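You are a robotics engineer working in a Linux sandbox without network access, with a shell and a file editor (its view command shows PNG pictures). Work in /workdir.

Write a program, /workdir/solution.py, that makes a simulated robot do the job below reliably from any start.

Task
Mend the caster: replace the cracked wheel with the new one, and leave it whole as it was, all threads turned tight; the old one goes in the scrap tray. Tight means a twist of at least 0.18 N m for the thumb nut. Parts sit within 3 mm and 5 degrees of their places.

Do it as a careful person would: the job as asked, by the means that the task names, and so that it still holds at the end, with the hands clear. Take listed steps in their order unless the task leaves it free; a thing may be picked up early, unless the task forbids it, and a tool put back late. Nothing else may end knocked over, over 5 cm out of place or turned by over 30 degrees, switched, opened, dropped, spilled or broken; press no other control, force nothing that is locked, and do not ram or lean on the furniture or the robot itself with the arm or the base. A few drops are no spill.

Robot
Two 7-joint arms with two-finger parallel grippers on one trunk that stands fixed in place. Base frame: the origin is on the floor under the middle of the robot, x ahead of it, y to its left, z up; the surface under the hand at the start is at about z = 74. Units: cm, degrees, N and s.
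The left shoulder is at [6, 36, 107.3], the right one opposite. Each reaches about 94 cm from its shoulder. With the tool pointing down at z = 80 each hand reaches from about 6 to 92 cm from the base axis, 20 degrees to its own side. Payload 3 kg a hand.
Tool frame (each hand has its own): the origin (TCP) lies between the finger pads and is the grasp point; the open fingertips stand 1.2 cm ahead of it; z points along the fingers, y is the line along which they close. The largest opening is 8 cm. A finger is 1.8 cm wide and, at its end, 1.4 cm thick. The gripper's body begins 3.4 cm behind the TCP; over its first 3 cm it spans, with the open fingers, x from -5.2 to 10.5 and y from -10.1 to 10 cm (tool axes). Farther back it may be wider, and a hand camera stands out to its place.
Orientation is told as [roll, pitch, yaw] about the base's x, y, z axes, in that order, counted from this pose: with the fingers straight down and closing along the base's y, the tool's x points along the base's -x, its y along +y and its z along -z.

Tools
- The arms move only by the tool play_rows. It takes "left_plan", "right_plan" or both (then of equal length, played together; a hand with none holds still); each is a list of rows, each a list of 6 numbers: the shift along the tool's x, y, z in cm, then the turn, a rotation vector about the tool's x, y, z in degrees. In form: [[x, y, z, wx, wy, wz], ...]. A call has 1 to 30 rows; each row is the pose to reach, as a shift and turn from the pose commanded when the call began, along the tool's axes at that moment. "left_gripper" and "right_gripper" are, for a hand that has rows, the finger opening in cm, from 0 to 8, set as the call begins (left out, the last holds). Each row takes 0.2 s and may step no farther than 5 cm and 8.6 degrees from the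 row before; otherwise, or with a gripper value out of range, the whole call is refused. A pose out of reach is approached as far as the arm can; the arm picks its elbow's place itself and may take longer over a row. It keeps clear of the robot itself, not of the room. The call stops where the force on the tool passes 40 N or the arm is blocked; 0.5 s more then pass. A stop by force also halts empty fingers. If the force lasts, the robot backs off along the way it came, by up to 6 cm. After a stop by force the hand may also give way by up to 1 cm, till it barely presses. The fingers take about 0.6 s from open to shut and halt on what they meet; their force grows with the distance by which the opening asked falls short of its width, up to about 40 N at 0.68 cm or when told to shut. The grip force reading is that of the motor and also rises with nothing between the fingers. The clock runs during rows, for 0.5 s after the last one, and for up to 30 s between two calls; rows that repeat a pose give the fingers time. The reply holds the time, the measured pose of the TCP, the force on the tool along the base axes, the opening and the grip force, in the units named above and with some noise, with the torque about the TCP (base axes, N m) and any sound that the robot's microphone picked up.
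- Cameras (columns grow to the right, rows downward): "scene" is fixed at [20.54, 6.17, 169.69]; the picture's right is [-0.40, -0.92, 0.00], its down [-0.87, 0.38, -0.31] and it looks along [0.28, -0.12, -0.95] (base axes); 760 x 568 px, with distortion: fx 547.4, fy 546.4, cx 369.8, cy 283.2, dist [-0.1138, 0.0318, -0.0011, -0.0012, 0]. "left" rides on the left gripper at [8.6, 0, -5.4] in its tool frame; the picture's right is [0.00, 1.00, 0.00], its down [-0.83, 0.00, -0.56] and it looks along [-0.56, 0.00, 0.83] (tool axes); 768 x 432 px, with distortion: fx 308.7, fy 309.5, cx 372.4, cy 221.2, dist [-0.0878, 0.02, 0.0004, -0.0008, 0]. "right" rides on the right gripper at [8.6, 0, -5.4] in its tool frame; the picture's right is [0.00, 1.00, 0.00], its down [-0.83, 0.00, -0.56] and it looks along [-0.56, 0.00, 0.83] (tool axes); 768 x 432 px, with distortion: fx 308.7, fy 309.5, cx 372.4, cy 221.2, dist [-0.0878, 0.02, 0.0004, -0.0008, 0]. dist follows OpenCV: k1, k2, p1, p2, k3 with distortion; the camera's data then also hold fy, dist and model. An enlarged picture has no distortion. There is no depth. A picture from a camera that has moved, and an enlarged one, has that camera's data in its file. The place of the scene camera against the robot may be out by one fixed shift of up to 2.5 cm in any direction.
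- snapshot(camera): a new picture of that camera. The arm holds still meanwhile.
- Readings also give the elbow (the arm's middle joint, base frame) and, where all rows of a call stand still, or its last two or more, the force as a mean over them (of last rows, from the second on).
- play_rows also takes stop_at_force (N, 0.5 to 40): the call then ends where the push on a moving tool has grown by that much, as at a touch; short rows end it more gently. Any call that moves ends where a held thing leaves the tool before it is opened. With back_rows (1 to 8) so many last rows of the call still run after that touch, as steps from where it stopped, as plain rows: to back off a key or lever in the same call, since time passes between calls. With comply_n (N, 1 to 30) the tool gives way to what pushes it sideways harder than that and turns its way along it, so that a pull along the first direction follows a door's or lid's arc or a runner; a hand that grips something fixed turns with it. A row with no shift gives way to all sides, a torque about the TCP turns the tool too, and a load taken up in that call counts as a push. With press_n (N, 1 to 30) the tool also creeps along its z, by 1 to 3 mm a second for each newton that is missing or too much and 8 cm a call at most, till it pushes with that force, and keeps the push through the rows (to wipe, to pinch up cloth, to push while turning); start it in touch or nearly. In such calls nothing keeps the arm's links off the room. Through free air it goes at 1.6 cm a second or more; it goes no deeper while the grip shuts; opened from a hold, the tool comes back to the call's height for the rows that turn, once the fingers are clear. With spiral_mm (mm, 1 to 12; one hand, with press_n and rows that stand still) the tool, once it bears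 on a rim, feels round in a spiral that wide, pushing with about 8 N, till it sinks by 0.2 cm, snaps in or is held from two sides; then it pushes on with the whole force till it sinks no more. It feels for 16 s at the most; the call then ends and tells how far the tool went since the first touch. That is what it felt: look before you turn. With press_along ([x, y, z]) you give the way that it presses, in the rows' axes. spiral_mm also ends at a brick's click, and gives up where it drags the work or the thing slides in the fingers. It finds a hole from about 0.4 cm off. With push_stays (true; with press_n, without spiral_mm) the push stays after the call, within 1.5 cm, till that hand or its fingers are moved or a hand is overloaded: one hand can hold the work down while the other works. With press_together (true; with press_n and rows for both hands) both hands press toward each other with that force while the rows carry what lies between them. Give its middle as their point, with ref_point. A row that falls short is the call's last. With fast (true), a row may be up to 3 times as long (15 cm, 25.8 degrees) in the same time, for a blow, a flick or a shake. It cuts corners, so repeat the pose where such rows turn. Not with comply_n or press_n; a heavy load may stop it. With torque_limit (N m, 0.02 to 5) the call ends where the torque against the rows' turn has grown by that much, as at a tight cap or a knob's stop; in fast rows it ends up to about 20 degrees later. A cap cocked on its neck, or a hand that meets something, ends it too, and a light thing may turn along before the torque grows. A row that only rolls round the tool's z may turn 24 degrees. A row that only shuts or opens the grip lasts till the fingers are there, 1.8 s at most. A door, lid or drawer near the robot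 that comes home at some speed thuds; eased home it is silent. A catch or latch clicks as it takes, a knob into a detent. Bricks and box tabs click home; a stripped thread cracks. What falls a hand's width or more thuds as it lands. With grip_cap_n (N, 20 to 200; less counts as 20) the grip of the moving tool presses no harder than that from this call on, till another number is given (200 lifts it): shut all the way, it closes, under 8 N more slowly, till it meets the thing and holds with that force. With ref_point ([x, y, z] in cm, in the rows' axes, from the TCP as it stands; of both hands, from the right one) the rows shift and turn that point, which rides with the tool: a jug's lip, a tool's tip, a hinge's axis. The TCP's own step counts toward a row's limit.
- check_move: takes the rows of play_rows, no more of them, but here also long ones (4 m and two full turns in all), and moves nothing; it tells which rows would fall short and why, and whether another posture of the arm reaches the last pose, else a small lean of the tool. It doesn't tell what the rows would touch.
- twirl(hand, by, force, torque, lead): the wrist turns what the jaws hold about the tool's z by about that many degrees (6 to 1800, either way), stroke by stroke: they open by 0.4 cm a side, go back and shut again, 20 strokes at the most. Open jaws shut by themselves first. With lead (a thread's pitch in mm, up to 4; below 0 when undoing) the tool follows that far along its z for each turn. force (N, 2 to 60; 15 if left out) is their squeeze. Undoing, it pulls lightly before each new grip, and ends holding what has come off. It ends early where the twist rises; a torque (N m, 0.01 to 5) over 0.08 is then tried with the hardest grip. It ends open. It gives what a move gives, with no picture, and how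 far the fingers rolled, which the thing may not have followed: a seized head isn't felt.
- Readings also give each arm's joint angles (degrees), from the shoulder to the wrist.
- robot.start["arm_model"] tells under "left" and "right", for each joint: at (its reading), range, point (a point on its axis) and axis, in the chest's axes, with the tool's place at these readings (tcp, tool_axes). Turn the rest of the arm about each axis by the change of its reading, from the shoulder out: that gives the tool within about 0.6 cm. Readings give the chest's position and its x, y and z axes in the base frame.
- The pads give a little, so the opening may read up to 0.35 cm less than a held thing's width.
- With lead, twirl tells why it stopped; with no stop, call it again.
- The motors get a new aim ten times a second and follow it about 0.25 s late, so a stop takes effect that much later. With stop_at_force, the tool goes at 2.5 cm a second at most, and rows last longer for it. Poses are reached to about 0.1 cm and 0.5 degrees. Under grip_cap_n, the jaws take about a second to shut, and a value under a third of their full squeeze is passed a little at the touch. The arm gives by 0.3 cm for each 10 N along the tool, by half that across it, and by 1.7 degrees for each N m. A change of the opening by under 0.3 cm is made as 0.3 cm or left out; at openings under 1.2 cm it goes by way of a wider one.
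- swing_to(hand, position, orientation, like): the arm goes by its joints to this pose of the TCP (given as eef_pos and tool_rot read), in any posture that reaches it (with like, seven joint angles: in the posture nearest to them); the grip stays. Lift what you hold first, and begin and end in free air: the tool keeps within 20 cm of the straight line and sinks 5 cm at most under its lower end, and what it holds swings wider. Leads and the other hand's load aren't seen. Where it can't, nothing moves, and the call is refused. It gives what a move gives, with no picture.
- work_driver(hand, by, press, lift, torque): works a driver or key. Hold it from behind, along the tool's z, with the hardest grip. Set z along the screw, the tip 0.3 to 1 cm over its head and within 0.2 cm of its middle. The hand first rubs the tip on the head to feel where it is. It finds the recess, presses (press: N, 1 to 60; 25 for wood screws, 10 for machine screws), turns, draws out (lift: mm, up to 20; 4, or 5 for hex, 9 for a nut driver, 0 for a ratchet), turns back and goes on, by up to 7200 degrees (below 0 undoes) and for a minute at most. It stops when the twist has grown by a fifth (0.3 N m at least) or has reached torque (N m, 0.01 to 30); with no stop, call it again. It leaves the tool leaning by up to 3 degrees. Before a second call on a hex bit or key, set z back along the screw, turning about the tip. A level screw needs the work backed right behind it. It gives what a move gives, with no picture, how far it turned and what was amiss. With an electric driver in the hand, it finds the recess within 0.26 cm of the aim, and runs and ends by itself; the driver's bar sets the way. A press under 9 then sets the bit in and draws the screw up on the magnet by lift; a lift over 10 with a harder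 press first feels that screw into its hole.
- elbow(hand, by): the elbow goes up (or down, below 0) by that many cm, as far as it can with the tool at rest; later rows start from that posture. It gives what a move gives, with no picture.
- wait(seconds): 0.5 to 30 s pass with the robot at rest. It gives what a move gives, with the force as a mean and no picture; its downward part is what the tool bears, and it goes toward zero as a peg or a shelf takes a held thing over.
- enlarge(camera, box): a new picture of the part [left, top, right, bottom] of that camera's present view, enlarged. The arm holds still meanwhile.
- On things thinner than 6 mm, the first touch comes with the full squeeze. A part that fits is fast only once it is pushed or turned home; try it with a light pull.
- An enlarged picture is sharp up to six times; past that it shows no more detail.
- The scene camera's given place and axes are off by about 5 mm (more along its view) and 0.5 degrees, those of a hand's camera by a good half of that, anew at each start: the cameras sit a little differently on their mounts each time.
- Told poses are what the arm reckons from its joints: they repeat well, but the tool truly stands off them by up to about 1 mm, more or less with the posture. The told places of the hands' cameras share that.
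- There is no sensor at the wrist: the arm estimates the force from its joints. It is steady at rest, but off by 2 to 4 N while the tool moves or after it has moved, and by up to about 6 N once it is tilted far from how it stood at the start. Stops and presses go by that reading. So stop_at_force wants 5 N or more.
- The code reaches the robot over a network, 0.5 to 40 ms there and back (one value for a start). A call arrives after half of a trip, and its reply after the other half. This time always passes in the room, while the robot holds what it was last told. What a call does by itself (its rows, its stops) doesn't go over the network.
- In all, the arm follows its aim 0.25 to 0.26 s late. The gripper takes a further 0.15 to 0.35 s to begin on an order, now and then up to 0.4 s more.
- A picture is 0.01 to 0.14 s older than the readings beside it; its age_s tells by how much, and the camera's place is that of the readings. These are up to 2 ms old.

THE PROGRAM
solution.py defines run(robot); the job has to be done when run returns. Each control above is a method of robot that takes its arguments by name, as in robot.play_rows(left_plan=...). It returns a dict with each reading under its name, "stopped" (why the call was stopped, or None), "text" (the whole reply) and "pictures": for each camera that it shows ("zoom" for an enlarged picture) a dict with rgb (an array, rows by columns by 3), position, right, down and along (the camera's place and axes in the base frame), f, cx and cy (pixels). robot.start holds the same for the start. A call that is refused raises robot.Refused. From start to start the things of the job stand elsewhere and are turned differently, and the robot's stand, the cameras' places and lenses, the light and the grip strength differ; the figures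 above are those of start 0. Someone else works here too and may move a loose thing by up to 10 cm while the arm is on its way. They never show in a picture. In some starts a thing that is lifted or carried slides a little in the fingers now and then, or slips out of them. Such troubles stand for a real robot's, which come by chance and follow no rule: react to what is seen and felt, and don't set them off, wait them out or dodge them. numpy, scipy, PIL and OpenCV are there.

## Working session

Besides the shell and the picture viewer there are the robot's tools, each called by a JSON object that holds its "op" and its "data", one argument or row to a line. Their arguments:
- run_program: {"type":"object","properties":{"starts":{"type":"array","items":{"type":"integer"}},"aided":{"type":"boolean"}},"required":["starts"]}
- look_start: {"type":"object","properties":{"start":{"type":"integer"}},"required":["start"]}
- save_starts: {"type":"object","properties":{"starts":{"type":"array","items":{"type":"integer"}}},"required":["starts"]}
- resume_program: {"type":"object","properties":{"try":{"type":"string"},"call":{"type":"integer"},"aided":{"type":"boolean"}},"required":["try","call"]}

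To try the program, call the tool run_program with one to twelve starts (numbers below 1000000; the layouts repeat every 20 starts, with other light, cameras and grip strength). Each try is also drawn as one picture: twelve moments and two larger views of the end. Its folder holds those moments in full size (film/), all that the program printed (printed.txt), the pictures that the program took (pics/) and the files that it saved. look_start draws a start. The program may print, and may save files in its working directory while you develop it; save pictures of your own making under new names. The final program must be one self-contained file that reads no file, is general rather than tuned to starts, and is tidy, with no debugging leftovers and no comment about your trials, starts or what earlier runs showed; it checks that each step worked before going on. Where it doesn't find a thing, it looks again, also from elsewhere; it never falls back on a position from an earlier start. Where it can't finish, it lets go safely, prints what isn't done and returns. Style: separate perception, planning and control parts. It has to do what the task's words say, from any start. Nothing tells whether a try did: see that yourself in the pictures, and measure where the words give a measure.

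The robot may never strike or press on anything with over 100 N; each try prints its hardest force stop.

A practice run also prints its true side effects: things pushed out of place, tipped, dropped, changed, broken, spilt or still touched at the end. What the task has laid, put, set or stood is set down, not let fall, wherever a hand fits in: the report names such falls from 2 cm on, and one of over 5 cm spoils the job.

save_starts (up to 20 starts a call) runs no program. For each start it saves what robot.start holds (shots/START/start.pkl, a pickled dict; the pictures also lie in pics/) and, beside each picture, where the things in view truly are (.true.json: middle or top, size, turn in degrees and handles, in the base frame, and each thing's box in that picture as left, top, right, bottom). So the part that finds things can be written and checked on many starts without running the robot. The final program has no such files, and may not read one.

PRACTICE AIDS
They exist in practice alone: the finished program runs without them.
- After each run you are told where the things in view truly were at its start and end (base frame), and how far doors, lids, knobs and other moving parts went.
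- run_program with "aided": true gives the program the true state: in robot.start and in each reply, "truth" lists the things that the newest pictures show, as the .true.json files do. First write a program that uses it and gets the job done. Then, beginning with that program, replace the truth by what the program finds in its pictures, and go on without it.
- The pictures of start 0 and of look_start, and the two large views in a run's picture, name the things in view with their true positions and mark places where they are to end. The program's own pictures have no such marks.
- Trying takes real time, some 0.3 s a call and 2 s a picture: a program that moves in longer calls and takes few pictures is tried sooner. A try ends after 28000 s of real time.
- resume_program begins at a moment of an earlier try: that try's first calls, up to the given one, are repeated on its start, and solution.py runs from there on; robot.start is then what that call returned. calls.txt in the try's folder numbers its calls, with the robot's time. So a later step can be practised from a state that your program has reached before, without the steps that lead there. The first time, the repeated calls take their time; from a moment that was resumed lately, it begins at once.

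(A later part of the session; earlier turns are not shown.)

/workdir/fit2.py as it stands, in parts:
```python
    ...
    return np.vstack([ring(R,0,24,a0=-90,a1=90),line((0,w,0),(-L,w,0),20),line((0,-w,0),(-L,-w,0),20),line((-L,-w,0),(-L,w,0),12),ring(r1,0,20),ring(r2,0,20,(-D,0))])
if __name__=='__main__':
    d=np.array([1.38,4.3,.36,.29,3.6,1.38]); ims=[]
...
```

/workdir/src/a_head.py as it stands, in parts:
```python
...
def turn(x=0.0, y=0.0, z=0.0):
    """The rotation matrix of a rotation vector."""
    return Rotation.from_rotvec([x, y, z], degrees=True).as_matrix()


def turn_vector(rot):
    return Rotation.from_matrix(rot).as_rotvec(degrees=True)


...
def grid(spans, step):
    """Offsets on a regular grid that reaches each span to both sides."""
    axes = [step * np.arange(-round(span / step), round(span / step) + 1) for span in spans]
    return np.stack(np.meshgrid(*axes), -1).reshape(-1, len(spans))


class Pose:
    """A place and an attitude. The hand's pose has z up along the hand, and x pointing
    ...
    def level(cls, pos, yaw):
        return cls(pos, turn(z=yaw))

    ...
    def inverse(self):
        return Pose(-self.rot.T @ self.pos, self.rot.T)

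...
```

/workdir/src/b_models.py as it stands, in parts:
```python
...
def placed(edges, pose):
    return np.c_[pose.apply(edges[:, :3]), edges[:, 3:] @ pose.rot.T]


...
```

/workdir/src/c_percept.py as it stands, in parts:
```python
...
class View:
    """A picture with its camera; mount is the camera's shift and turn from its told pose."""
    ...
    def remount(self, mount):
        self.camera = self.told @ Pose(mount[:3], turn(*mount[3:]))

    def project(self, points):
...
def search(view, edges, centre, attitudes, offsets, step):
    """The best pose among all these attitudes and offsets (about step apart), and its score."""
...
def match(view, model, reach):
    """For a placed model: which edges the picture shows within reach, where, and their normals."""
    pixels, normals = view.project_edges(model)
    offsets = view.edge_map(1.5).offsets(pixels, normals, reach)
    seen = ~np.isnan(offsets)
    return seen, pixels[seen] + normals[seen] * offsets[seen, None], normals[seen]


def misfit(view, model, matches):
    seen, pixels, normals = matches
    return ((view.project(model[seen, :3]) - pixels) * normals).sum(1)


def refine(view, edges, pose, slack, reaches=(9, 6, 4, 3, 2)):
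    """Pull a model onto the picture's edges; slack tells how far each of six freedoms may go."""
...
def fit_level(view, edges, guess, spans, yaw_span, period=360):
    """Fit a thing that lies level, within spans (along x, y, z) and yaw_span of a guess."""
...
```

```bash
cd /workdir && cat src/c_percept.py && cat t1.py && cat lib1.py
```

```text
# ======================================================================================
# Perception
# ======================================================================================

class EdgeMap:
    """Colour gradients of a picture, each channel measured against its own grain."""

    def __init__(self, rgb, blur):
        red, green, blue = np.sqrt(rgb.astype(np.float32) + 4).transpose(2, 0, 1)
        self.tensor = 0
        for channel in ((red + green + blue) / 3, red - green, (red + green) / 2 - blue):
            smooth = cv2.GaussianBlur(channel, (0, 0), blur)
            gx, gy = cv2.Sobel(smooth, cv2.CV_32F, 1, 0), cv2.Sobel(smooth, cv2.CV_32F, 0, 1)
            size = np.hypot(gx, gy)
            grain = np.median(size[size > 1e-4]) if size.max() > 1e-4 else 1.0
            self.tensor = self.tensor + np.stack([gx * gx, gx * gy, gy * gy]) / grain ** 2
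        xx, xy, yy = self.tensor
        window = np.ones((2 * round(1.5 * blur) + 1,) * 2, np.uint8)
        energy = np.sqrt((xx + yy) * cv2.dilate(xx + yy, window)) + 16
        self.cos2, self.sin2 = (xx - yy) / energy, 2 * xy / energy

    def agreement(self, pixels, normals):
        """The mean fit, up to 1, of the picture's edges to a model's; pixels may be stacked."""
        height, width = self.cos2.shape
        col, row = np.rint(pixels[..., 0]).astype(int), np.rint(pixels[..., 1]).astype(int)
        inside = (col >= 0) & (col < width) & (row >= 0) & (row < height)
        index = np.where(inside, row * width + col, 0)
        nx, ny = normals.T
        fit = self.cos2.ravel()[index] * (nx * nx - ny * ny) + self.sin2.ravel()[index] * 2 * nx * ny
        return (fit * inside).mean(-1)

    def offsets(self, pixels, normals, reach):
        """How far along each normal the likeliest edge lies; NaN where there is none."""
        steps = np.arange(-reach - 0.5, reach + 0.6, 0.5)
        at = pixels[:, None] + normals[:, None] * steps[:, None]
        xx, xy, yy = (map_coordinates(layer, [at[..., 1], at[..., 0]], order=1) for layer in self.tensor)
        nx, ny = normals[:, :1], normals[:, 1:]
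        across = np.sqrt(np.maximum(xx * nx * nx + 2 * xy * nx * ny + yy * ny * ny, 0))
        before, here, after = across[:, :-2], across[:, 1:-1], across[:, 2:]
        peak = (here >= before) & (here > after) & (here > 3.5) & (here ** 2 > 0.8 * (xx + yy)[:, 1:-1])
        merit = peak * np.sqrt(here) * np.exp(-0.5 * (steps[1:-1] / (0.6 * reach)) ** 2)
        best = np.arange(len(pixels)), merit.argmax(1)
        bend = np.minimum(before[best] - 2 * here[best] + after[best], -1e-6)
        offset = steps[1:-1][best[1]] + 0.25 * (before[best] - after[best]) / bend
        return np.where(merit[best] > 0, offset, np.nan)


class View:
    """A picture with its camera; mount is the camera's shift and turn from its told pose."""

    def __init__(self, picture, mount):
        self.rgb = picture["rgb"]
        left, _, right = np.linalg.svd(np.array([picture[k] for k in ("right", "down", "along")], float).T)
        self.told = Pose(picture["position"], left @ right)
        self.focal = np.array([picture["f"], picture.get("fy", picture["f"])])
        self.centre = np.array([picture["cx"], picture["cy"]])
        self.dist = picture.get("dist")
        self.maps = {}
        self.remount(mount)

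    def remount(self, mount):
        self.camera = self.told @ Pose(mount[:3], turn(*mount[3:]))

    def project(self, points):
        local = (np.asarray(points, float) - self.camera.pos) @ self.camera.rot
        flat = local[..., :2] / np.maximum(local[..., 2:], 0.1)
        if self.dist is not None:
            k1, k2, p1, p2, k3 = self.dist
            x, y = flat[..., 0], flat[..., 1]
            r2 = np.minimum(x * x + y * y, 4.0)
            gain = 1 + r2 * (k1 + r2 * (k2 + r2 * k3))
            flat = np.stack([x * gain + 2 * p1 * x * y + p2 * (r2 + 2 * x * x),
                             y * gain + 2 * p2 * x * y + p1 * (r2 + 2 * y * y)], -1)
        return flat * self.focal + self.centre

    def project_edges(self, edges):
        pixels = self.project(edges[:, :3])
        tangents = self.project(edges[:, :3] + 0.01 * edges[:, 3:]) - pixels
        tangents /= np.linalg.norm(tangents, axis=1, keepdims=True) + 1e-9
        return pixels, np.c_[tangents[:, 1], -tangents[:, 0]]

    def pixels_per_cm(self, point):
        return self.focal[0] / max((point - self.camera.pos) @ self.camera.rot[:, 2], 1.0)

    def edge_map(self, blur):
        blur = max(1.0, round(2 * blur) / 2)
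        if blur not in self.maps:
            self.maps[blur] = EdgeMap(self.rgb, blur)
        return self.maps[blur]

    def colours(self, points):
        """The colours that the picture shows at these points; NaN outside it."""
        pixels = self.project(points).astype(np.float32).reshape(-1, points.shape[-2], 2)
        rgb = cv2.remap(self.rgb.astype(np.float32), pixels, None, cv2.INTER_LINEAR, borderValue=(np.nan,) * 3)
        return rgb.reshape(points.shape)


def chroma(rgb):
    """Greenness and warmth of colours, as log ratios that shade does not change."""
    red, green, blue = np.moveaxis(np.log(rgb + 2.0), -1, 0)
    return green - (red + blue) / 2, red - blue


@dataclass
class Fit:
    pose: Pose
    support: float  # the share of the model's edges that the picture shows


def search(view, edges, centre, attitudes, offsets, step):
    """The best pose among all these attitudes and offsets (about step apart), and its score."""
    edge_map = view.edge_map(0.55 * step * view.pixels_per_cm(centre))
    best_pose, best_score = None, -np.inf
    for rot in attitudes:
        model = placed(edges, Pose(centre, rot))
        scores = edge_map.agreement(view.project(model[:, :3] + offsets[:, None]), view.project_edges(model)[1])
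        if scores.max() > best_score:
            best_pose, best_score = Pose(centre + offsets[scores.argmax()], rot), scores.max()
    return best_pose, best_score


def match(view, model, reach):
    """For a placed model: which edges the picture shows within reach, where, and their normals."""
    pixels, normals = view.project_edges(model)
    offsets = view.edge_map(1.5).offsets(pixels, normals, reach)
    seen = ~np.isnan(offsets)
    return seen, pixels[seen] + normals[seen] * offsets[seen, None], normals[seen]


def misfit(view, model, matches):
    seen, pixels, normals = matches
    return ((view.project(model[seen, :3]) - pixels) * normals).sum(1)


def refine(view, edges, pose, slack, reaches=(9, 6, 4, 3, 2)):
    """Pull a model onto the picture's edges; slack tells how far each of six freedoms may go."""
    change, slack = np.zeros(6), np.array(slack, float)
    for reach in reaches:
        matches = match(view, placed(edges, pose.nudged(change * slack)), reach)
        change = least_squares(
            lambda c: np.r_[misfit(view, placed(edges, pose.nudged(c * slack)), matches), c],
            change, loss="soft_l1", f_scale=reach / 3, max_nfev=12).x
    pose = pose.nudged(change * slack)
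    return Fit(pose, match(view, placed(edges, pose), 2)[0].mean())


def yaws_about(yaw, span, step):
    return [turn(z=yaw + offset) for offset in grid([span], step)[:, 0]]


def fit_level(view, edges, guess, spans, yaw_span, period=360):
    """Fit a thing that lies level, within spans (along x, y, z) and yaw_span of a guess."""
    yaw_span = min(yaw_span, period / 2)
    sight = guess.apply(edges[:, :3].mean(0)) - view.camera.pos
    along_sight = np.array([[1, 0, 0], [0, 1, 0], sight / sight[2]])
    rough = grid([spans[0], spans[1], spans[2] / 2.5], 0.14) * [1, 1, 2.5]
    pose, _ = search(view, edges[::2], guess.pos, yaws_about(guess.yaw, yaw_span, 3 if period > 30 else 7.5),
                     rough @ along_sight, 0.14)
    fine = grid([0.15, 0.15, min(spans[2], 0.3) / 3], 0.05) * [1, 1, 3]
    pose, _ = search(view, edges, pose.pos, yaws_about(pose.yaw, min(yaw_span, 4), 1 if period > 30 else 4),
                     fine @ along_sight, 0.05)
    return refine(view, edges, pose, (1, 1, max(spans[2], 0.001), 0, 0, 10 if period else 0))


def calibrate(views, nuts):
    """The camera's mount and the nut's pose, from the nut as fitted in several views."""
    told = Pose.level(np.median([nut.pos for nut in nuts], axis=0), nuts[0].yaw)
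    matches = [match(view, placed(NUT.edges, Pose.level(nut.pos, nut.yaw - wrap(nut.yaw - told.yaw, 30))), 2)
               for view, nut in zip(views, nuts)]
    return told, matches


import pickle,time,json
exec(''.join(open(f'src/{n}.py').read() for n in ('a_head','b_models','c_percept')))
np.set_printoptions(suppress=True,linewidth=220,precision=2)
def T(tr,n): return [t for t in tr if t['name']==n and 'centre' in t][0]
for s in [0,2,3,4,5,6,7,8,11,13,16,18]:
    S=pickle.load(open(f'runs/010_start{s}/shots.pkl','rb')); tr=sum([json.load(open(f'shots/{s}/pics/000_{c}.true.json'))['things'] for c in ('scene','left','right')],[])
    n=np.array(T(tr,'thumb nut')['centre'])-[0,0,.8]; V=[View(x['pic'],np.zeros(6)) for x in S[4:]]
    t0=time.time(); F=[fit_level(v,NUT.edges,Pose(n),(1,1,1),15,30) for v in V]; t1=time.time()
    M=[match(v,placed(NUT.edges,f.pose),2) for v,f in zip(V,F)]
    for freef in (0,1):
        f0=[v.focal.copy() for v in V]
        def res(x):
            r=[]
            for v,f,m,ff in zip(V,F,M,f0):
                v.remount(x[:6]); v.focal=ff*(1+x[9]*0.01*freef); r.append(misfit(v,placed(NUT.edges,Pose(n+x[6:9],f.pose.rot)),m)/3)
            return np.r_[np.concatenate(r),x[:6]/.3,x[9]*.1]
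        o=least_squares(res,np.zeros(10)); 
        print(s,np.array([f.support for f in F]) if not freef else '   ',o.x,'rms',(o.fun.std()*3).round(2),round(t1-t0,1))
import numpy as np, cv2, pickle, time
from scipy.spatial.transform import Rotation as Rot
DOWN = np.diag([-1.0, 1.0, -1.0])
def rz(a): return Rot.from_euler('z', a, degrees=True).as_matrix()
def unit(a): return np.array([np.cos(np.radians(a)), np.sin(np.radians(a))])
def wrap(a, period=360.0): return (a + period / 2) % period - period / 2
def attitude(yaw, lean=(0, 0)):
    return rz(yaw) @ Rot.from_rotvec([lean[0], lean[1], 0], degrees=True).as_matrix() @ DOWN
class Arm:
    def __init__(s, robot, side):
        s.r=robot; s.side=side; s.last=robot.start; s.sh=np.array([6,36. if side=='left' else -36.])
    def get(s,k): return s.last[s.side+'_'+k]
    @property
    def p(s): return np.array(s.get('eef_pos'),float)
    @property
    def R(s): return Rot.from_euler('xyz', s.get('tool_rot'), degrees=True).as_matrix() @ DOWN
    def heading(s,p): return np.degrees(np.arctan2(p[1]-s.sh[1],p[0]-s.sh[0]))
    def mid(s,p): return s.heading(p)+(45 if s.side=='right' else -45)
    def yawlean(s):
        M=s.R@DOWN; q=Rot.from_matrix(M).as_quat(); yaw=np.degrees(2*np.arctan2(q[2],q[3]))
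        lean=Rot.from_matrix(rz(-yaw)@M).as_rotvec(degrees=True)[:2]
        j7=s.get('joint angles')[6]; g=s.heading(s.p)+(-j7 if s.side=='right' else j7)
        return g+wrap(yaw-g),lean
    def info(s,tag=''):
        l=s.last;k=s.side
        print(tag,'t',l['time_s'],'p',l[k+'_eef_pos'],l[k+'_tool_rot'],'F',l[k+'_force'],'T',l[k+'_torque'],'w',l[k+'_gripper_width'],l[k+'_grip_force'],'stop',l['stopped'])
    def go(s,p=None,yaw=None,lean=(0,0),grip=None,step=4.0,astep=8.0,hold=0,**kw):
        p=s.p if p is None else np.array(p,float)
        while True:
            p0,R0=s.p,s.R; y0,l0=s.yawlean()
            y1=y0 if yaw is None else s.mid(p)+wrap(yaw-s.mid(p)); l1=np.array(lean,float)
            n=max(1,int(np.ceil(max(np.linalg.norm(p-p0)/step,(abs(y1-y0)+np.linalg.norm(l1-l0))/astep))))
            m=min(n,20); rows=[]
            for i in range(m):
                t=(i+1)/n
                rows.append([float(v) for v in np.r_[R0.T@(p-p0)*t,Rot.from_matrix(R0.T@attitude(y0+(y1-y0)*t,l0+(l1-l0)*t)).as_rotvec(degrees=True)]])
            rows+= [rows[-1]]*hold
            a={s.side+'_plan':rows}
            if grip is not None: a[s.side+'_gripper']=grip
            s.last=s.r.play_rows(**a,**kw)
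            if 'out of reach' in s.last['text']: raise RuntimeError(s.last['text'])
            if s.last['stopped']: print('   !',s.last['stopped']); return s.last
            if m==n: return s.last
    def settle(s,p,yaw,lean=(0,0),**kw):
        for k in range(4):
            s.go(p,yaw,lean,**kw); e=s.p-p; a=Rot.from_matrix(s.R@attitude(yaw,lean).T).as_rotvec(degrees=True)
            print('      settle',k,e.round(2),a.round(2))
            if np.linalg.norm(e)<0.025 and np.linalg.norm(a)<0.25: break
    def grip(s,w,**kw):
        s.last=s.r.play_rows(**{s.side+'_plan':[[0.]*6]*3,s.side+'_gripper':w},**kw)
def truth(rep,name):
    for t in rep['truth']:
        if t['name']==name and 'centre' in t: return t
def short(t):
    return '\n'.join(l for l in t.split('\n') if not l.startswith(('left_','chest','right_elbow','right_joint','time_s')))
def show(rep,*names):
    for n in names:
        t=truth(rep,n)
        if t: print('   T',n,t['centre'],t['yaw'],t['tilt'],t['foot_top_z'])
SHOTS=[]
def zoom(A,P,rad,tag):
    c=A.R.T@(np.array(P)-A.p)-[8.6,0,-5.4]
    x=c[1]; y=c@[-0.83,0,-0.56]; z=c@[-0.56,0,0.83]
    u=372+305*x/z; v=221+305*y/z; h=max(36,309*rad/z); w=h/0.5625
    v=min(max(v,h+1),431-h); u=min(max(u,w+1),767-w)
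    r=A.r.enlarge(camera=A.side,box=[int(u-w),int(v-h),int(u+w),int(v+h)]); A.last=r if A.side+'_eef_pos' in r else A.last
    SHOTS.append(dict(tag=tag,pic=r['pictures']['zoom'],p=A.p,R=A.R,w=A.get('gripper_width'),truth=r.get('truth')))
    pickle.dump(SHOTS,open('shots.pkl','wb'))
    return r
def camlook(target,yaw,dist,pitch=0,off=34):
    R=attitude(yaw,(0,pitch)); d=np.array([-np.sin(np.radians(off)),0,np.cos(np.radians(off))])
    return np.array(target)-R@d*dist-R@np.array([8.6,0,-5.4])
```

View /workdir/start0/pics/000_scene.png

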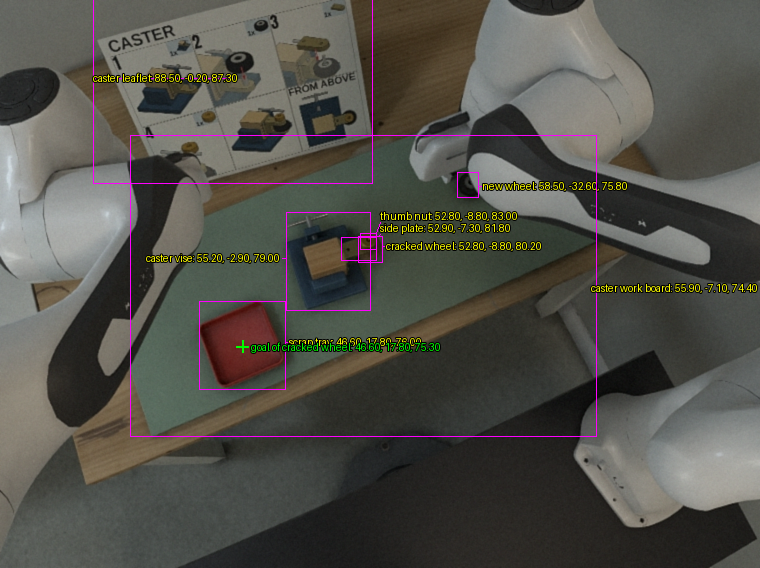

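```bash
cd /workdir && cat mshots.py mont.py vis0.py e7.py e3.py e4.py; python3 mshots.py runs/010_start4/shots.pkl 2 760 0 1 2 3 4 5; cat shots/0/pics/000_scene.true.json | head -80
```

```text
import sys,pickle,cv2,numpy as np
S=pickle.load(open(sys.argv[1],'rb')); cols=int(sys.argv[2]); W=int(sys.argv[3]); idx=[int(a) for a in sys.argv[4:]]
ims=[]
for i in idx:
    im=S[i]['pic']['rgb'][:,:,::-1]; im=cv2.resize(im,(W,int(W*0.5625)),interpolation=cv2.INTER_AREA if W<768 else cv2.INTER_CUBIC)
    im=np.clip(255*(im/255.)**0.75,0,255).astype(np.uint8).copy()
    cv2.putText(im,f"{i} {S[i]['tag']}",(4,14),0,0.5,(0,255,255),1); ims.append(im)
while len(ims)%cols: ims.append(ims[0]*0)
cv2.imwrite('tmp/a.png',np.vstack([np.hstack(ims[i:i+cols]) for i in range(0,len(ims),cols)]))
import sys, cv2, numpy as np
out=sys.argv[1]; cols=int(sys.argv[2]); W=int(sys.argv[3]); fs=sys.argv[4:]
ims=[]
for f in fs:
    im=cv2.imread(f); h,w=im.shape[:2]
    im=cv2.resize(im,(W,int(h*W/w)),interpolation=cv2.INTER_AREA if W<w else cv2.INTER_CUBIC)
    im=np.clip(255*(im/255.)**0.75,0,255).astype(np.uint8)
    cv2.putText(im,'/'.join(f.split('/')[-3::2])[-28:],(4,14),0,0.45,(0,255,255),1)
    ims.append(im)
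H=max(i.shape[0] for i in ims)
ims=[np.pad(i,((0,H-i.shape[0]),(0,0),(0,0))) for i in ims]
while len(ims)%cols: ims.append(ims[0]*0)
cv2.imwrite(out,np.vstack([np.hstack(ims[i:i+cols]) for i in range(0,len(ims),cols)]))
import numpy as np, cv2, pickle
from scipy.spatial.transform import Rotation as Rot
from scipy.ndimage import map_coordinates
from scipy.optimize import least_squares
def rz(a): return Rot.from_euler('z', a, degrees=True).as_matrix()
class View:
    def __init__(s,pic,mount=np.zeros(6)):
        s.rgb=pic['rgb']; s.o0=np.array(pic['position'],float); A=np.array([pic['right'],pic['down'],pic['along']],float)
        u,_,vt=np.linalg.svd(A); s.A0=u@vt
        s.f=np.array([pic['f'],pic.get('fy',pic['f'])]); s.c=np.array([pic['cx'],pic['cy']]); s.dist=pic.get('dist'); s.set(mount); s.cache={}
    def set(s,m):
        s.o=s.o0+s.A0.T@m[:3]; s.A=Rot.from_rotvec(m[3:],degrees=True).as_matrix().T@s.A0
    def proj(s,P):
        c=(P-s.o)@s.A.T; return c[...,:2]/c[...,2:]*s.f+s.c
    def ray(s,uv):
        d=np.r_[(np.array(uv)-s.c)/s.f,1]@s.A; return d/np.linalg.norm(d)
    def onz(s,uv,z):
        d=s.ray(uv); return s.o+d*(z-s.o[2])/d[2]
    def tensor(s,sig):
        if sig not in s.cache:
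            im=np.sqrt(s.rgb.astype(np.float32)+4)
            r,g,b=im[...,0],im[...,1],im[...,2]; J=0
            for ch in ((r+g+b)/3,r-g,(r+g)/2-b):
                ch=cv2.GaussianBlur(ch,(0,0),sig); gx=cv2.Sobel(ch,cv2.CV_32F,1,0)/8; gy=cv2.Sobel(ch,cv2.CV_32F,0,1)/8
                n=np.median(np.hypot(gx,gy))+1e-4
                J=J+np.stack([gx*gx,gx*gy,gy*gy])/n**2
            s.cache[sig]=J
        return s.cache[sig]
    def match(s,uv,n,reach,sig):
        J=s.tensor(sig); t=np.arange(-reach-1,reach+1.01,0.5)
        q=uv[:,None]+n[:,None]*t[None,:,None]
        j=[map_coordinates(c,[q[...,1],q[...,0]],order=1,cval=0) for c in J]
        E=np.sqrt(np.maximum(j[0]*n[:,:1]**2+2*j[1]*n[:,:1]*n[:,1:]+j[2]*n[:,1:]**2,0)); tot=np.sqrt(j[0]+j[2])+1e-6
        pk=(E[:,1:-1]>=E[:,:-2])&(E[:,1:-1]>E[:,2:])&(E[:,1:-1]>4)&(E[:,1:-1]>0.9*tot[:,1:-1])
        sc=np.where(pk,np.sqrt(E[:,1:-1])*np.exp(-0.5*(t[1:-1]/(0.6*reach))**2),0); k=sc.argmax(1)+1; i=np.arange(len(uv))
        a,b,c=E[i,k-1],E[i,k],E[i,k+1]; off=t[k]+0.5*0.5*(a-c)/np.minimum(a-2*b+c,-1e-6)
        return np.where(sc.max(1)>0,off,np.nan)
def ring(r,z,n=48,c=(0,0),a0=0,a1=360):
    a=np.radians(a0+(np.arange(n)+.5)/n*(a1-a0)); 
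    return np.c_[c[0]+r*np.cos(a),c[1]+r*np.sin(a),np.full(n,z),-np.sin(a),np.cos(a),np.zeros(n)]
def line(p,q,n):
    p=np.array(p,float);q=np.array(q,float);t=(np.arange(n)+.5)/n
    return np.c_[p+(q-p)*t[:,None],np.tile((q-p)/np.linalg.norm(q-p),(n,1))]
def gon(r,z,k=3):
    a=np.radians(np.arange(13)*30); v=np.c_[r*np.cos(a),r*np.sin(a),np.full(13,z)]
    return np.vstack([line(v[i]*.9+v[i+1]*.1,v[i]*.1+v[i+1]*.9,k) for i in range(12)])
def place(E,p,yaw):
    R=rz(yaw); return np.c_[E[:,:3]@R.T+p,E[:,3:]@R.T]
def pn(v,E):
    a=v.proj(E[:,:3]); t=v.proj(E[:,:3]+E[:,3:]*.01)-a; t/=np.linalg.norm(t,axis=1)[:,None]
    return a,np.c_[t[:,1],-t[:,0]]
def draw(v,E,ok=None,sc=1):
    im=np.clip(255*(v.rgb[:,:,::-1]/255.)**0.7,0,255).astype(np.uint8).copy()
    im=cv2.resize(im,None,fx=sc,fy=sc,interpolation=cv2.INTER_CUBIC)
    for i,q in enumerate((v.proj(E[:,:3])+.5)*sc-.5):
        cv2.circle(im,(int(q[0]*16),int(q[1]*16)),16,(0,255,0) if ok is None or ok[i] else (0,0,255),-1,cv2.LINE_AA,4)
    return im
def grid(ims,cols,fn):
    h=max(i.shape[0] for i in ims); w=max(i.shape[1] for i in ims)
    ims=[np.pad(i,((0,h-i.shape[0]),(0,w-i.shape[1]),(0,0))) for i in ims]
    while len(ims)%cols: ims.append(ims[0]*0)
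    cv2.imwrite(fn,np.vstack([np.hstack(ims[i:i+cols]) for i in range(0,len(ims),cols)]))
def search(v,E,p,span,step,yaws,sig):
    J=v.tensor(sig); tr=J[0]+J[2]+25; C=(J[0]-J[2])/tr; S=2*J[1]/tr; best=(-1,)
    g=np.stack(np.meshgrid(*[np.arange(-s,s+1e-6,step) if s else [0] for s in span]),-1).reshape(-1,3)
    for y in yaws:
        W=place(E,p,y); a,n=pn(v,W); q=np.rint(v.proj(W[None,:,:3]+g[:,None])).astype(int)
        x=np.clip(q[...,0],0,C.shape[1]-1); yy=np.clip(q[...,1],0,C.shape[0]-1)
        sc=(C[yy,x]*(n[:,0]**2-n[:,1]**2)+S[yy,x]*2*n[:,0]*n[:,1]).mean(1); k=sc.argmax()
        if sc[k]>best[0]: best=(sc[k],p+g[k],y)
    return best
def run(robot):
    A=Arm(robot,'right'); L=Arm(robot,'left')
    L.go([L.p[0],L.p[1],110],0); L.go([36,42,110],0); A.last=L.last
    A.go([A.p[0],A.p[1],112],0)
    A.go([49,-4,116],0,(0,15),hold=2); A.info()
    r=robot.snapshot(camera='right'); SHOTS.append(dict(tag='survey',pic=r['pictures']['right'],truth=r['truth']))
    r=robot.snapshot(camera='scene'); SHOTS.append(dict(tag='scene',pic=r['pictures']['scene'],truth=r['truth']))
    nut=np.array(truth(r,'thumb nut')['centre']); th=truth(r,'side plate')['yaw']; Y=th+180; ax=nut[:2]
    w=truth(r,'new wheel')['centre']
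    zoom(A,[*(ax-unit(th)*6),79],12,'vise'); zoom(A,w,14,'wheel')
    A.go([*ax,100],Y)
    P=[*(ax-unit(th)*1.5),82.5]
    for dy,pitch,d,off in [(0,0,20,25),(0,0,13,42),(-80,0,13,42),(80,0,13,42),(0,22,15,25),(0,-15,15,40)]:
        try:
            A.go(camlook(P,Y+dy,d,pitch,off),Y+dy,(0,pitch),hold=2); zoom(A,P,3.3,'caster')
        except RuntimeError as e: print('unreachable',dy,pitch,str(e).split('out of reach')[1][:150])
def views(A,P,yaw,tag,rad,dist=16,wide=True):
    for dy,pitch,d,off in ([(0,0,dist,25),(-70,0,dist,25),(70,0,dist,25),(0,20,dist,20),(0,-20,dist,34),(0,0,dist+10,15)] if wide else [(0,0,dist,25),(-70,0,dist,25),(0,20,dist,20)]):
        A.go(camlook(P,yaw+dy,d,pitch,off),yaw+dy,(0,pitch)); zoom(A,P,rad,tag)
def run(robot):
    A=Arm(robot,'right'); tr=robot.start
    nut=np.array(truth(tr,'thumb nut')['centre']); th=truth(tr,'side plate')['yaw']; Y=th+180; ax=nut[:2]
    A.go([*ax,100],Y)
    views(A,[*(ax-unit(th)*1.0),82.5],Y,'caster',3.2)
    A.settle([*ax,87],Y,grip=4.5); A.settle([*ax,83.8],Y,step=1); zoom(A,[*ax,83.3],1.9,'nut_at')
    A.grip(0); A.info('grip'); zoom(A,[*ax,83.3],1.9,'nut_grip')
    for k in range(4):
        r=A.last=robot.twirl(hand='right',by=-1800,lead=-1.0,force=30,torque=1.0); print(short(r['text']))
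        if r['stopped']: break
    A.go([*ax,85.6]); A.info('lift'); A.go([*ax,85.6],Y); zoom(A,A.p-[0,0,.5],1.9,'nut_held')
    n=np.array([45,-25.]); 
    A.go([*n,85.6],Y); A.go([*n,77.5],Y); A.info('low'); A.go([*n,76.2],Y,step=0.1,stop_at_force=6); A.info('down')
    A.grip(4.5); A.go([*n,90],Y); show(robot.snapshot(camera='right'),'thumb nut')
    views(A,[*n,76],Y,'nut_board',2,15)
    g=ax-unit(th)*1.3
    A.go([*g,92],Y); views(A,[*g,82.2],Y,'plate_on',3.2)
    A.settle([*g,86],Y); A.settle([*g,82.6],Y,step=1); A.info('plate'); zoom(A,[*g,82.2],2.6,'plate_at')
    A.grip(0); A.info('grip'); zoom(A,[*g,82.2],2.6,'plate_grip')
    A.go([*g,85],Y,step=0.5); A.info('lift'); show(zoom(A,A.p-[0,0,.4],2.6,'plate_held'),'side plate')
    q=np.array([43,-33.])
    A.go([*q,85],Y); A.go([*q,77],Y); A.info('low'); A.go([*q,75.8],Y,step=0.1,stop_at_force=6); A.info('down')
    A.grip(4.5); A.go([*q,90],Y); show(robot.snapshot(camera='right'),'side plate')
    views(A,[*q,75.8],Y,'plate_board',3.2,15)
    A.go([*ax,92],Y,grip=6.5); views(A,[*ax,81.2],Y,'old_on',3,wide=False)
    A.settle([*ax,86],Y); A.go([*ax,80.8],Y,step=1); A.info('wheel')
    A.grip(0); A.info('grip'); zoom(A,[*ax,80.7],3,'old_grip')
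    A.go([*ax,85.5],Y,step=0.5); A.info('lift'); show(zoom(A,A.p,3,'old_held'),'cracked wheel')
    t=np.array(truth(tr,'scrap tray')['centre'][:2]); A.go([*ax,87],Y); A.go([*t,87],90); A.info('tray'); A.go([*t,78]); A.go([*t,76.3],step=0.1,stop_at_force=6); A.info('down')
    A.grip(6); A.go([*t,92]); show(zoom(A,[*t,76],8,'tray'),'cracked wheel')
    A.go([*ax,92],Y,grip=8); views(A,[*g,81.2],Y,'bare',3.2)
    w=np.array(truth(tr,'new wheel')['centre'][:2]); A.go([*w,95],60); views(A,[*w,76.3],60,'new',3,15)
    A.go([*w,95],Y)
def run(robot):
    A=Arm(robot,'right'); ax=np.array([45.4,-5.6]); th=-124; Y=th+180
    c=ax-unit(th)*6+unit(th+90)*2
    for dy,pitch,d,off in [(0,25,30,25),(0,-15,30,34),(90,-15,30,34),(-80,-15,30,34),(170,-5,30,34)]:
        P=[*c,79]; A.go(camlook(P,Y+dy,d,pitch,off),Y+dy,(0,pitch),hold=2); zoom(A,P,9,'vise')
    P=[45,-25,75.8]
    A.go([45,-25,100],Y)
    A.go(camlook(P,Y,20,-35,42),Y,(0,-35),hold=2); zoom(A,P,2,'nutside'); A.info()
    A.go([45,-25,100],Y)
    P=[50,-8,75]
    A.go(camlook(P,0,45,25,25),0,(0,25),hold=2); A.info(); robot.snapshot(camera='right')
{"time_s": 0.0, "things": [{"name": "caster vise", "centre": [55.2, -2.9, 79.0], "size": [14.9, 15.8, 8.2], "yaw": -95.0, "tilt": 0, "foot_top_z": [74.9, 83.1], "box": [286, 212, 370, 310]}, {"name": "new wheel", "centre": [58.5, -32.6, 75.8], "size": [4.7, 4.5, 1.9], "yaw": 32.0, "tilt": 0, "foot_top_z": [74.9, 76.8], "box": [457, 172, 478, 197]}, {"name": "side plate", "centre": [52.9, -7.3, 81.8], "size": [5.7, 2.8, 0.9], "yaw": -95.0, "tilt": 0, "foot_top_z": [81.3, 82.2], "box": [341, 237, 376, 260]}, {"name": "thumb nut", "centre": [52.8, -8.8, 83.0], "size": [2.7, 2.6, 1.6], "yaw": -95.0, "tilt": 0, "foot_top_z": [82.2, 83.8], "box": [360, 233, 376, 249]}, {"name": "cracked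 wheel", "centre": [52.8, -8.8, 80.2], "size": [4.7, 4.5, 1.9], "yaw": -95.0, "tilt": 0, "foot_top_z": [79.3, 81.2], "box": [358, 236, 382, 262]}, {"name": "scrap tray", "top": [46.6, 17.8, 75.3], "size": [11.4, 11.4], "yaw": -89.0}, {"name": "scrap tray", "centre": [46.6, 17.8, 76.0], "size": [12.0, 12.0, 2.2], "yaw": -89.0, "tilt": 0, "foot_top_z": [74.9, 77.1], "box": [199, 301, 285, 389]}, {"name": "caster work board", "centre": [55.9, -7.1, 74.4], "size": [90.0, 35.0, 0.9], "yaw": -89.0, "tilt": 0, "foot_top_z": [74.0, 74.9], "box": [130, 135, 596, 436]}, {"name": "caster leaflet", "centre": [88.5, -0.2, 87.3], "size": [42.0, 19.3, 26.5], "yaw": -96.0, "tilt": 0, "foot_top_z": [74.0, 100.5], "box": [93, -23, 372, 183]}]}
```

View /workdir/tmp/a.png

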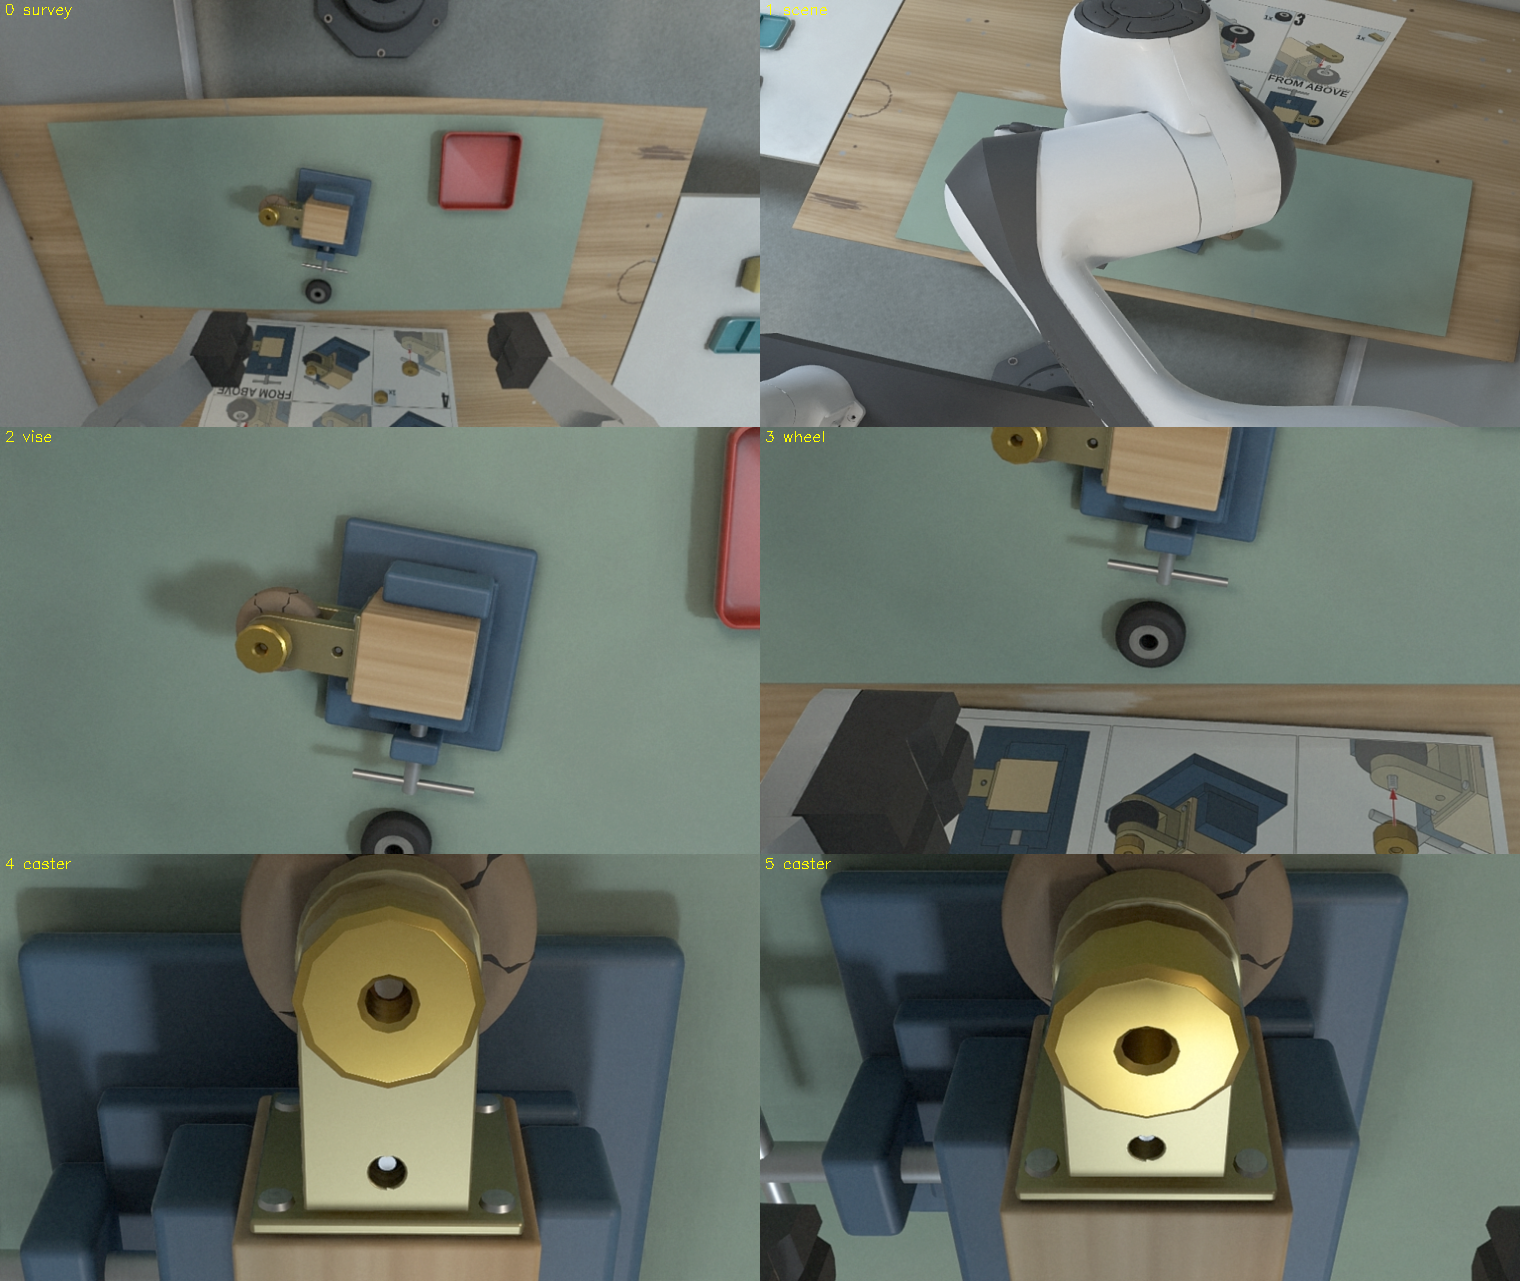

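```bash
cd /workdir && python3 mshots.py runs/006_start1/shots.pkl 3 512 8 23 34 36 37 39 30 15 42; python3 -c "
import numpy as np; print(np.load('tmp/mount1.npy'))"; tail -8 runs/006_start1/calls.txt | cut -c1-200
```

```text
[ 0.38855484  0.34278572 -0.32594396  0.32772639  0.0769564   0.10273072]
134 327.8 s enlarge
135 330.7 s play_rows
136 330.7 s enlarge
137 332.3 s play_rows
138 332.3 s enlarge
139 333.6 s play_rows
140 333.7 s enlarge
141 334.4 s play_rows
```

View /workdir/tmp/a.png

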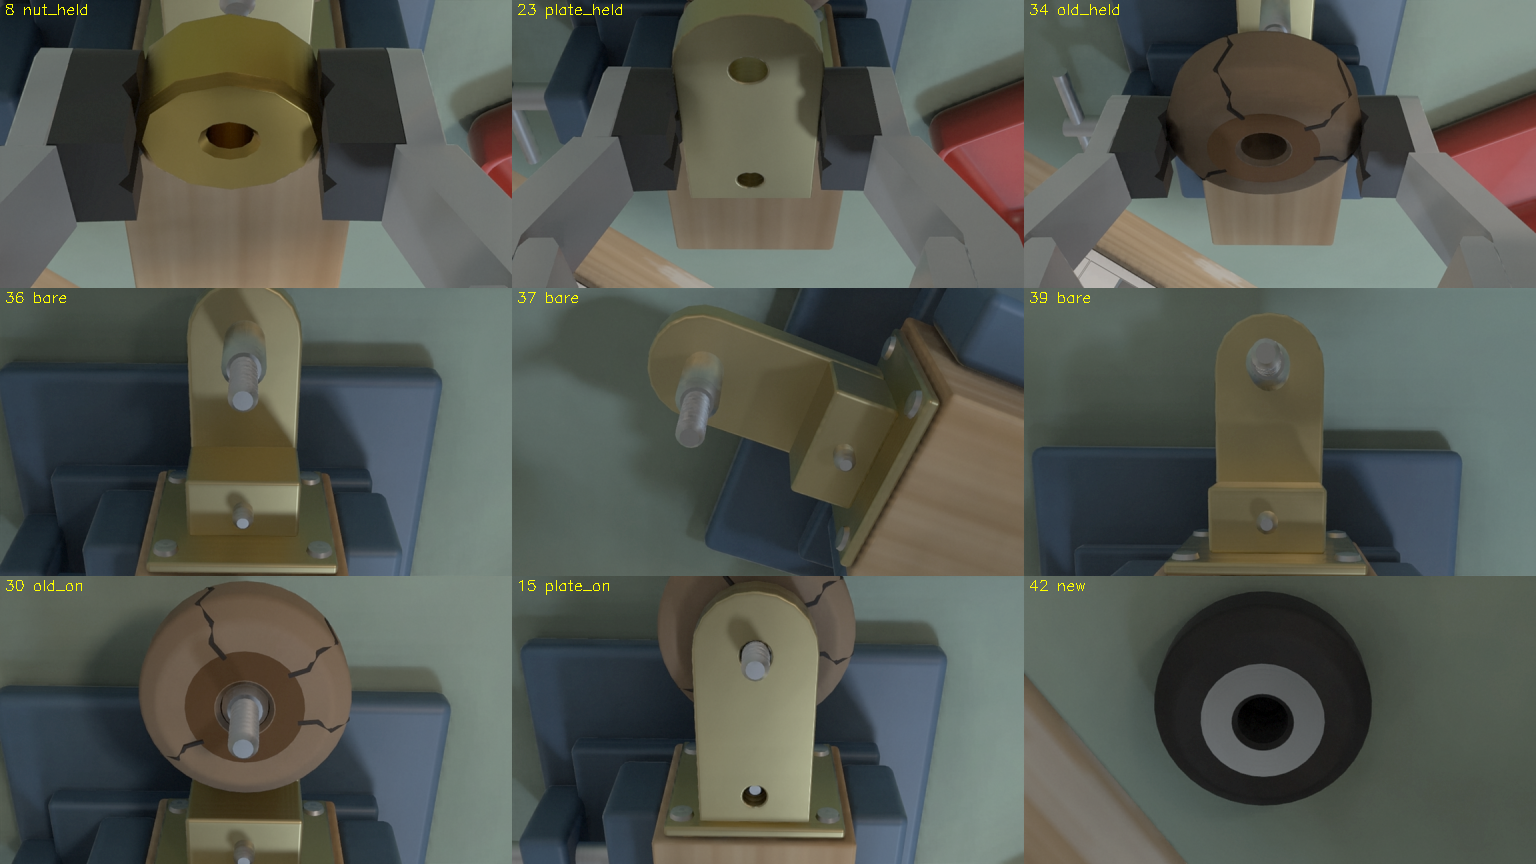

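```bash
cd /workdir && python3 - <<'EOF'
s=open('src/c_percept.py').read()
s=s[:s.index('def calibrate(')]
s+='''def fit_held(view, part, hand, expected):
    """Fit a part between the jaws, where it may have slid or tipped from its expected pose."""
    pose = hand @ expected
    for tip_span, tip_step, span, step in ((20, 5, 0.9, 0.1), (4, 1, 0.15, 0.04)):
        tips = [turn(*(angle * hand.rot[:, 1])) @ pose.rot for angle in grid([tip_span], tip_step)[:, 0]]
        pose, _ = search(view, part.edges, pose.pos, tips, grid([span, 0.1, span], step) @ hand.rot.T, step)
    return refine(view, part.edges, pose, (0.3, 0.3, 0.3, 3, 3, 3), reaches=(9, 6, 4, 3))


def calibrate(views, fits):
    """The camera's mount and the nut's place, from the nut as fitted in views from several sides."""
    nuts = [placed(NUT.edges, Pose(np.zeros(3), fit.pose.rot)) for fit in fits]
    shifted = lambda edges, place: edges + np.r_[place, 0, 0, 0]
    matches = [match(view, shifted(nut, fit.pose.pos), 2) for view, nut, fit in zip(views, nuts, fits)]

    def residuals(unknowns):
        for view in views:
            view.remount(unknowns[:6])
        misfits = [misfit(view, shifted(nut, unknowns[6:]), found) / 3
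                   for view, nut, found in zip(views, nuts, matches)]
        return np.concatenate(misfits + [unknowns[:6] / 0.3])

    result = least_squares(residuals, np.r_[np.zeros(6), fits[0].pose.pos])
    return result.x[:6], result.x[6:], 3 * result.fun.std()
'''
open('src/c_percept.py','w').write(s)
EOF
cat > dev.py <<'EOF'
import pickle,time,json,sys
def load(*names):
    g={}
    exec(''.join(open(f'/workdir/src/{n}.py').read() for n in names),sys.modules['__main__'].__dict__)
import numpy as np, cv2
np.set_printoptions(suppress=True,linewidth=220,precision=2)
def draw(v,E,reach=2,label=''):
    M=sys.modules['__main__']
    im=np.clip(255*(v.rgb[:,:,::-1]/255.)**0.7,0,255).astype(np.uint8).copy()
    if E is not None:
        ok=M.match(v,E,reach)[0]
        for i,q in enumerate(v.project(E[:,:3])):
            if np.all(np.abs(q)<5000): cv2.circle(im,(int(q[0]*16),int(q[1]*16)),28,(0,255,0) if ok[i] else (0,0,255),-1,cv2.LINE_AA,4)
    cv2.putText(im,label,(4,18),0,0.6,(0,255,255),2)
    return im
def sheet(ims,cols,W=512,fn='/workdir/tmp/a.png'):
    ims=[cv2.resize(i,(W,int(i.shape[0]*W/i.shape[1])),interpolation=cv2.INTER_AREA) for i in ims]
    h=max(i.shape[0] for i in ims)
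    ims=[np.pad(i,((0,h-i.shape[0]),(0,0),(0,0))) for i in ims]
    while len(ims)%cols: ims.append(ims[0]*0)
    cv2.imwrite(fn,np.vstack([np.hstack(ims[i:i+cols]) for i in range(0,len(ims),cols)]))
def T(tr,n):
    r=[t for t in tr if t['name']==n and 'centre' in t]
    return r[0] if r else None
def start_truth(s):
    return sum([json.load(open(f'/workdir/shots/{s%20}/pics/000_{c}.true.json'))['things'] for c in ('scene','left','right')],[])
EOF
cat > t2.py <<'EOF'
from dev import *
load('a_head','b_models','c_percept')
S=pickle.load(open('runs/006_start1/shots.pkl','rb')); m=np.load('tmp/mount1.npy')
V=[View(x['pic'],np.zeros(6)) for x in S[:6]]
n=np.array(T(S[0]['truth'],'thumb nut')['centre'])-[0,0,.8]
F=[fit_level(v,NUT.edges,Pose(n),(1,1,1),15,30) for v in V]
m2,p,rms=calibrate(V,F); print(m,m2,p,n,rms)
ims=[]
for i,part in ((7,NUT),(8,NUT),(22,PLATE),(23,PLATE),(33,OLD_WHEEL),(34,OLD_WHEEL)):
    x=S[i]; v=View(x['pic'],m2); hand=Pose(x['p'],x['R']@np.diag([-1.,1,-1]))
    exp=Pose.level(part.grip,180+(15 if part is NUT else 0)).inverse()
    t=time.time(); f=fit_held(v,part,hand,exp); h=hand.inverse()@f.pose
    print(x['tag'],f.support,h.pos,h.yaw,turn_vector(h.rot@turn(z=-h.yaw)),'world',f.pose.pos,f.pose.tilt,time.time()-t)
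    ims.append(draw(v,placed(part.edges,f.pose),label=x['tag']))
sheet(ims,3)
EOF
python3 t2.py
```

```text
[ 0.39  0.34 -0.33  0.33  0.08  0.1 ] [0.4  0.31 0.1  0.54 0.08 0.19] [45.52 -5.54 82.19] [45.5 -5.6 82.2] 2.4712952621281348
nut_grip 0.7166666666666667 [ 0.23 -0.02 -1.86] 168.19289312100682 [-0.2  -0.08 -0.  ] world [45.64 -5.39 81.96] 0.15510713197265133 0.14913487434387207
nut_held 0.7416666666666667 [ 0.24 -0.05 -1.9 ] 168.07617368181522 [-0.51  0.7  -0.  ] world [45.6  -5.41 83.69] 0.7625258723645454 0.13257837295532227
plate_grip 0.9375 [-1.09 -0.   -1.62] 179.4493235659616 [ 0.09 -0.25  0.  ] world [45.57 -5.41 81.1 ] 0.10861305444397716 0.11300516128540039
plate_held 0.9196428571428571 [-1.1  -0.01 -1.58] 179.37531583407267 [-0.03 -0.12 -0.  ] world [45.6  -5.49 83.33] 0.10220450729039665 0.10673284530639648
old_grip 0.8055555555555556 [ 0.19 -0.03 -1.66] -179.99678223499637 [-0.46  0.1  -0.  ] world [45.55 -5.46 79.13] 0.4968133658079878 0.08181238174438477
old_held 0.9027777777777778 [ 0.15 -0.01 -2.14] 179.9996618653851 [ 0.03  0.32 -0.  ] world [45.69 -5.55 83.37] 0.43006115324431154 0.09857296943664551
```

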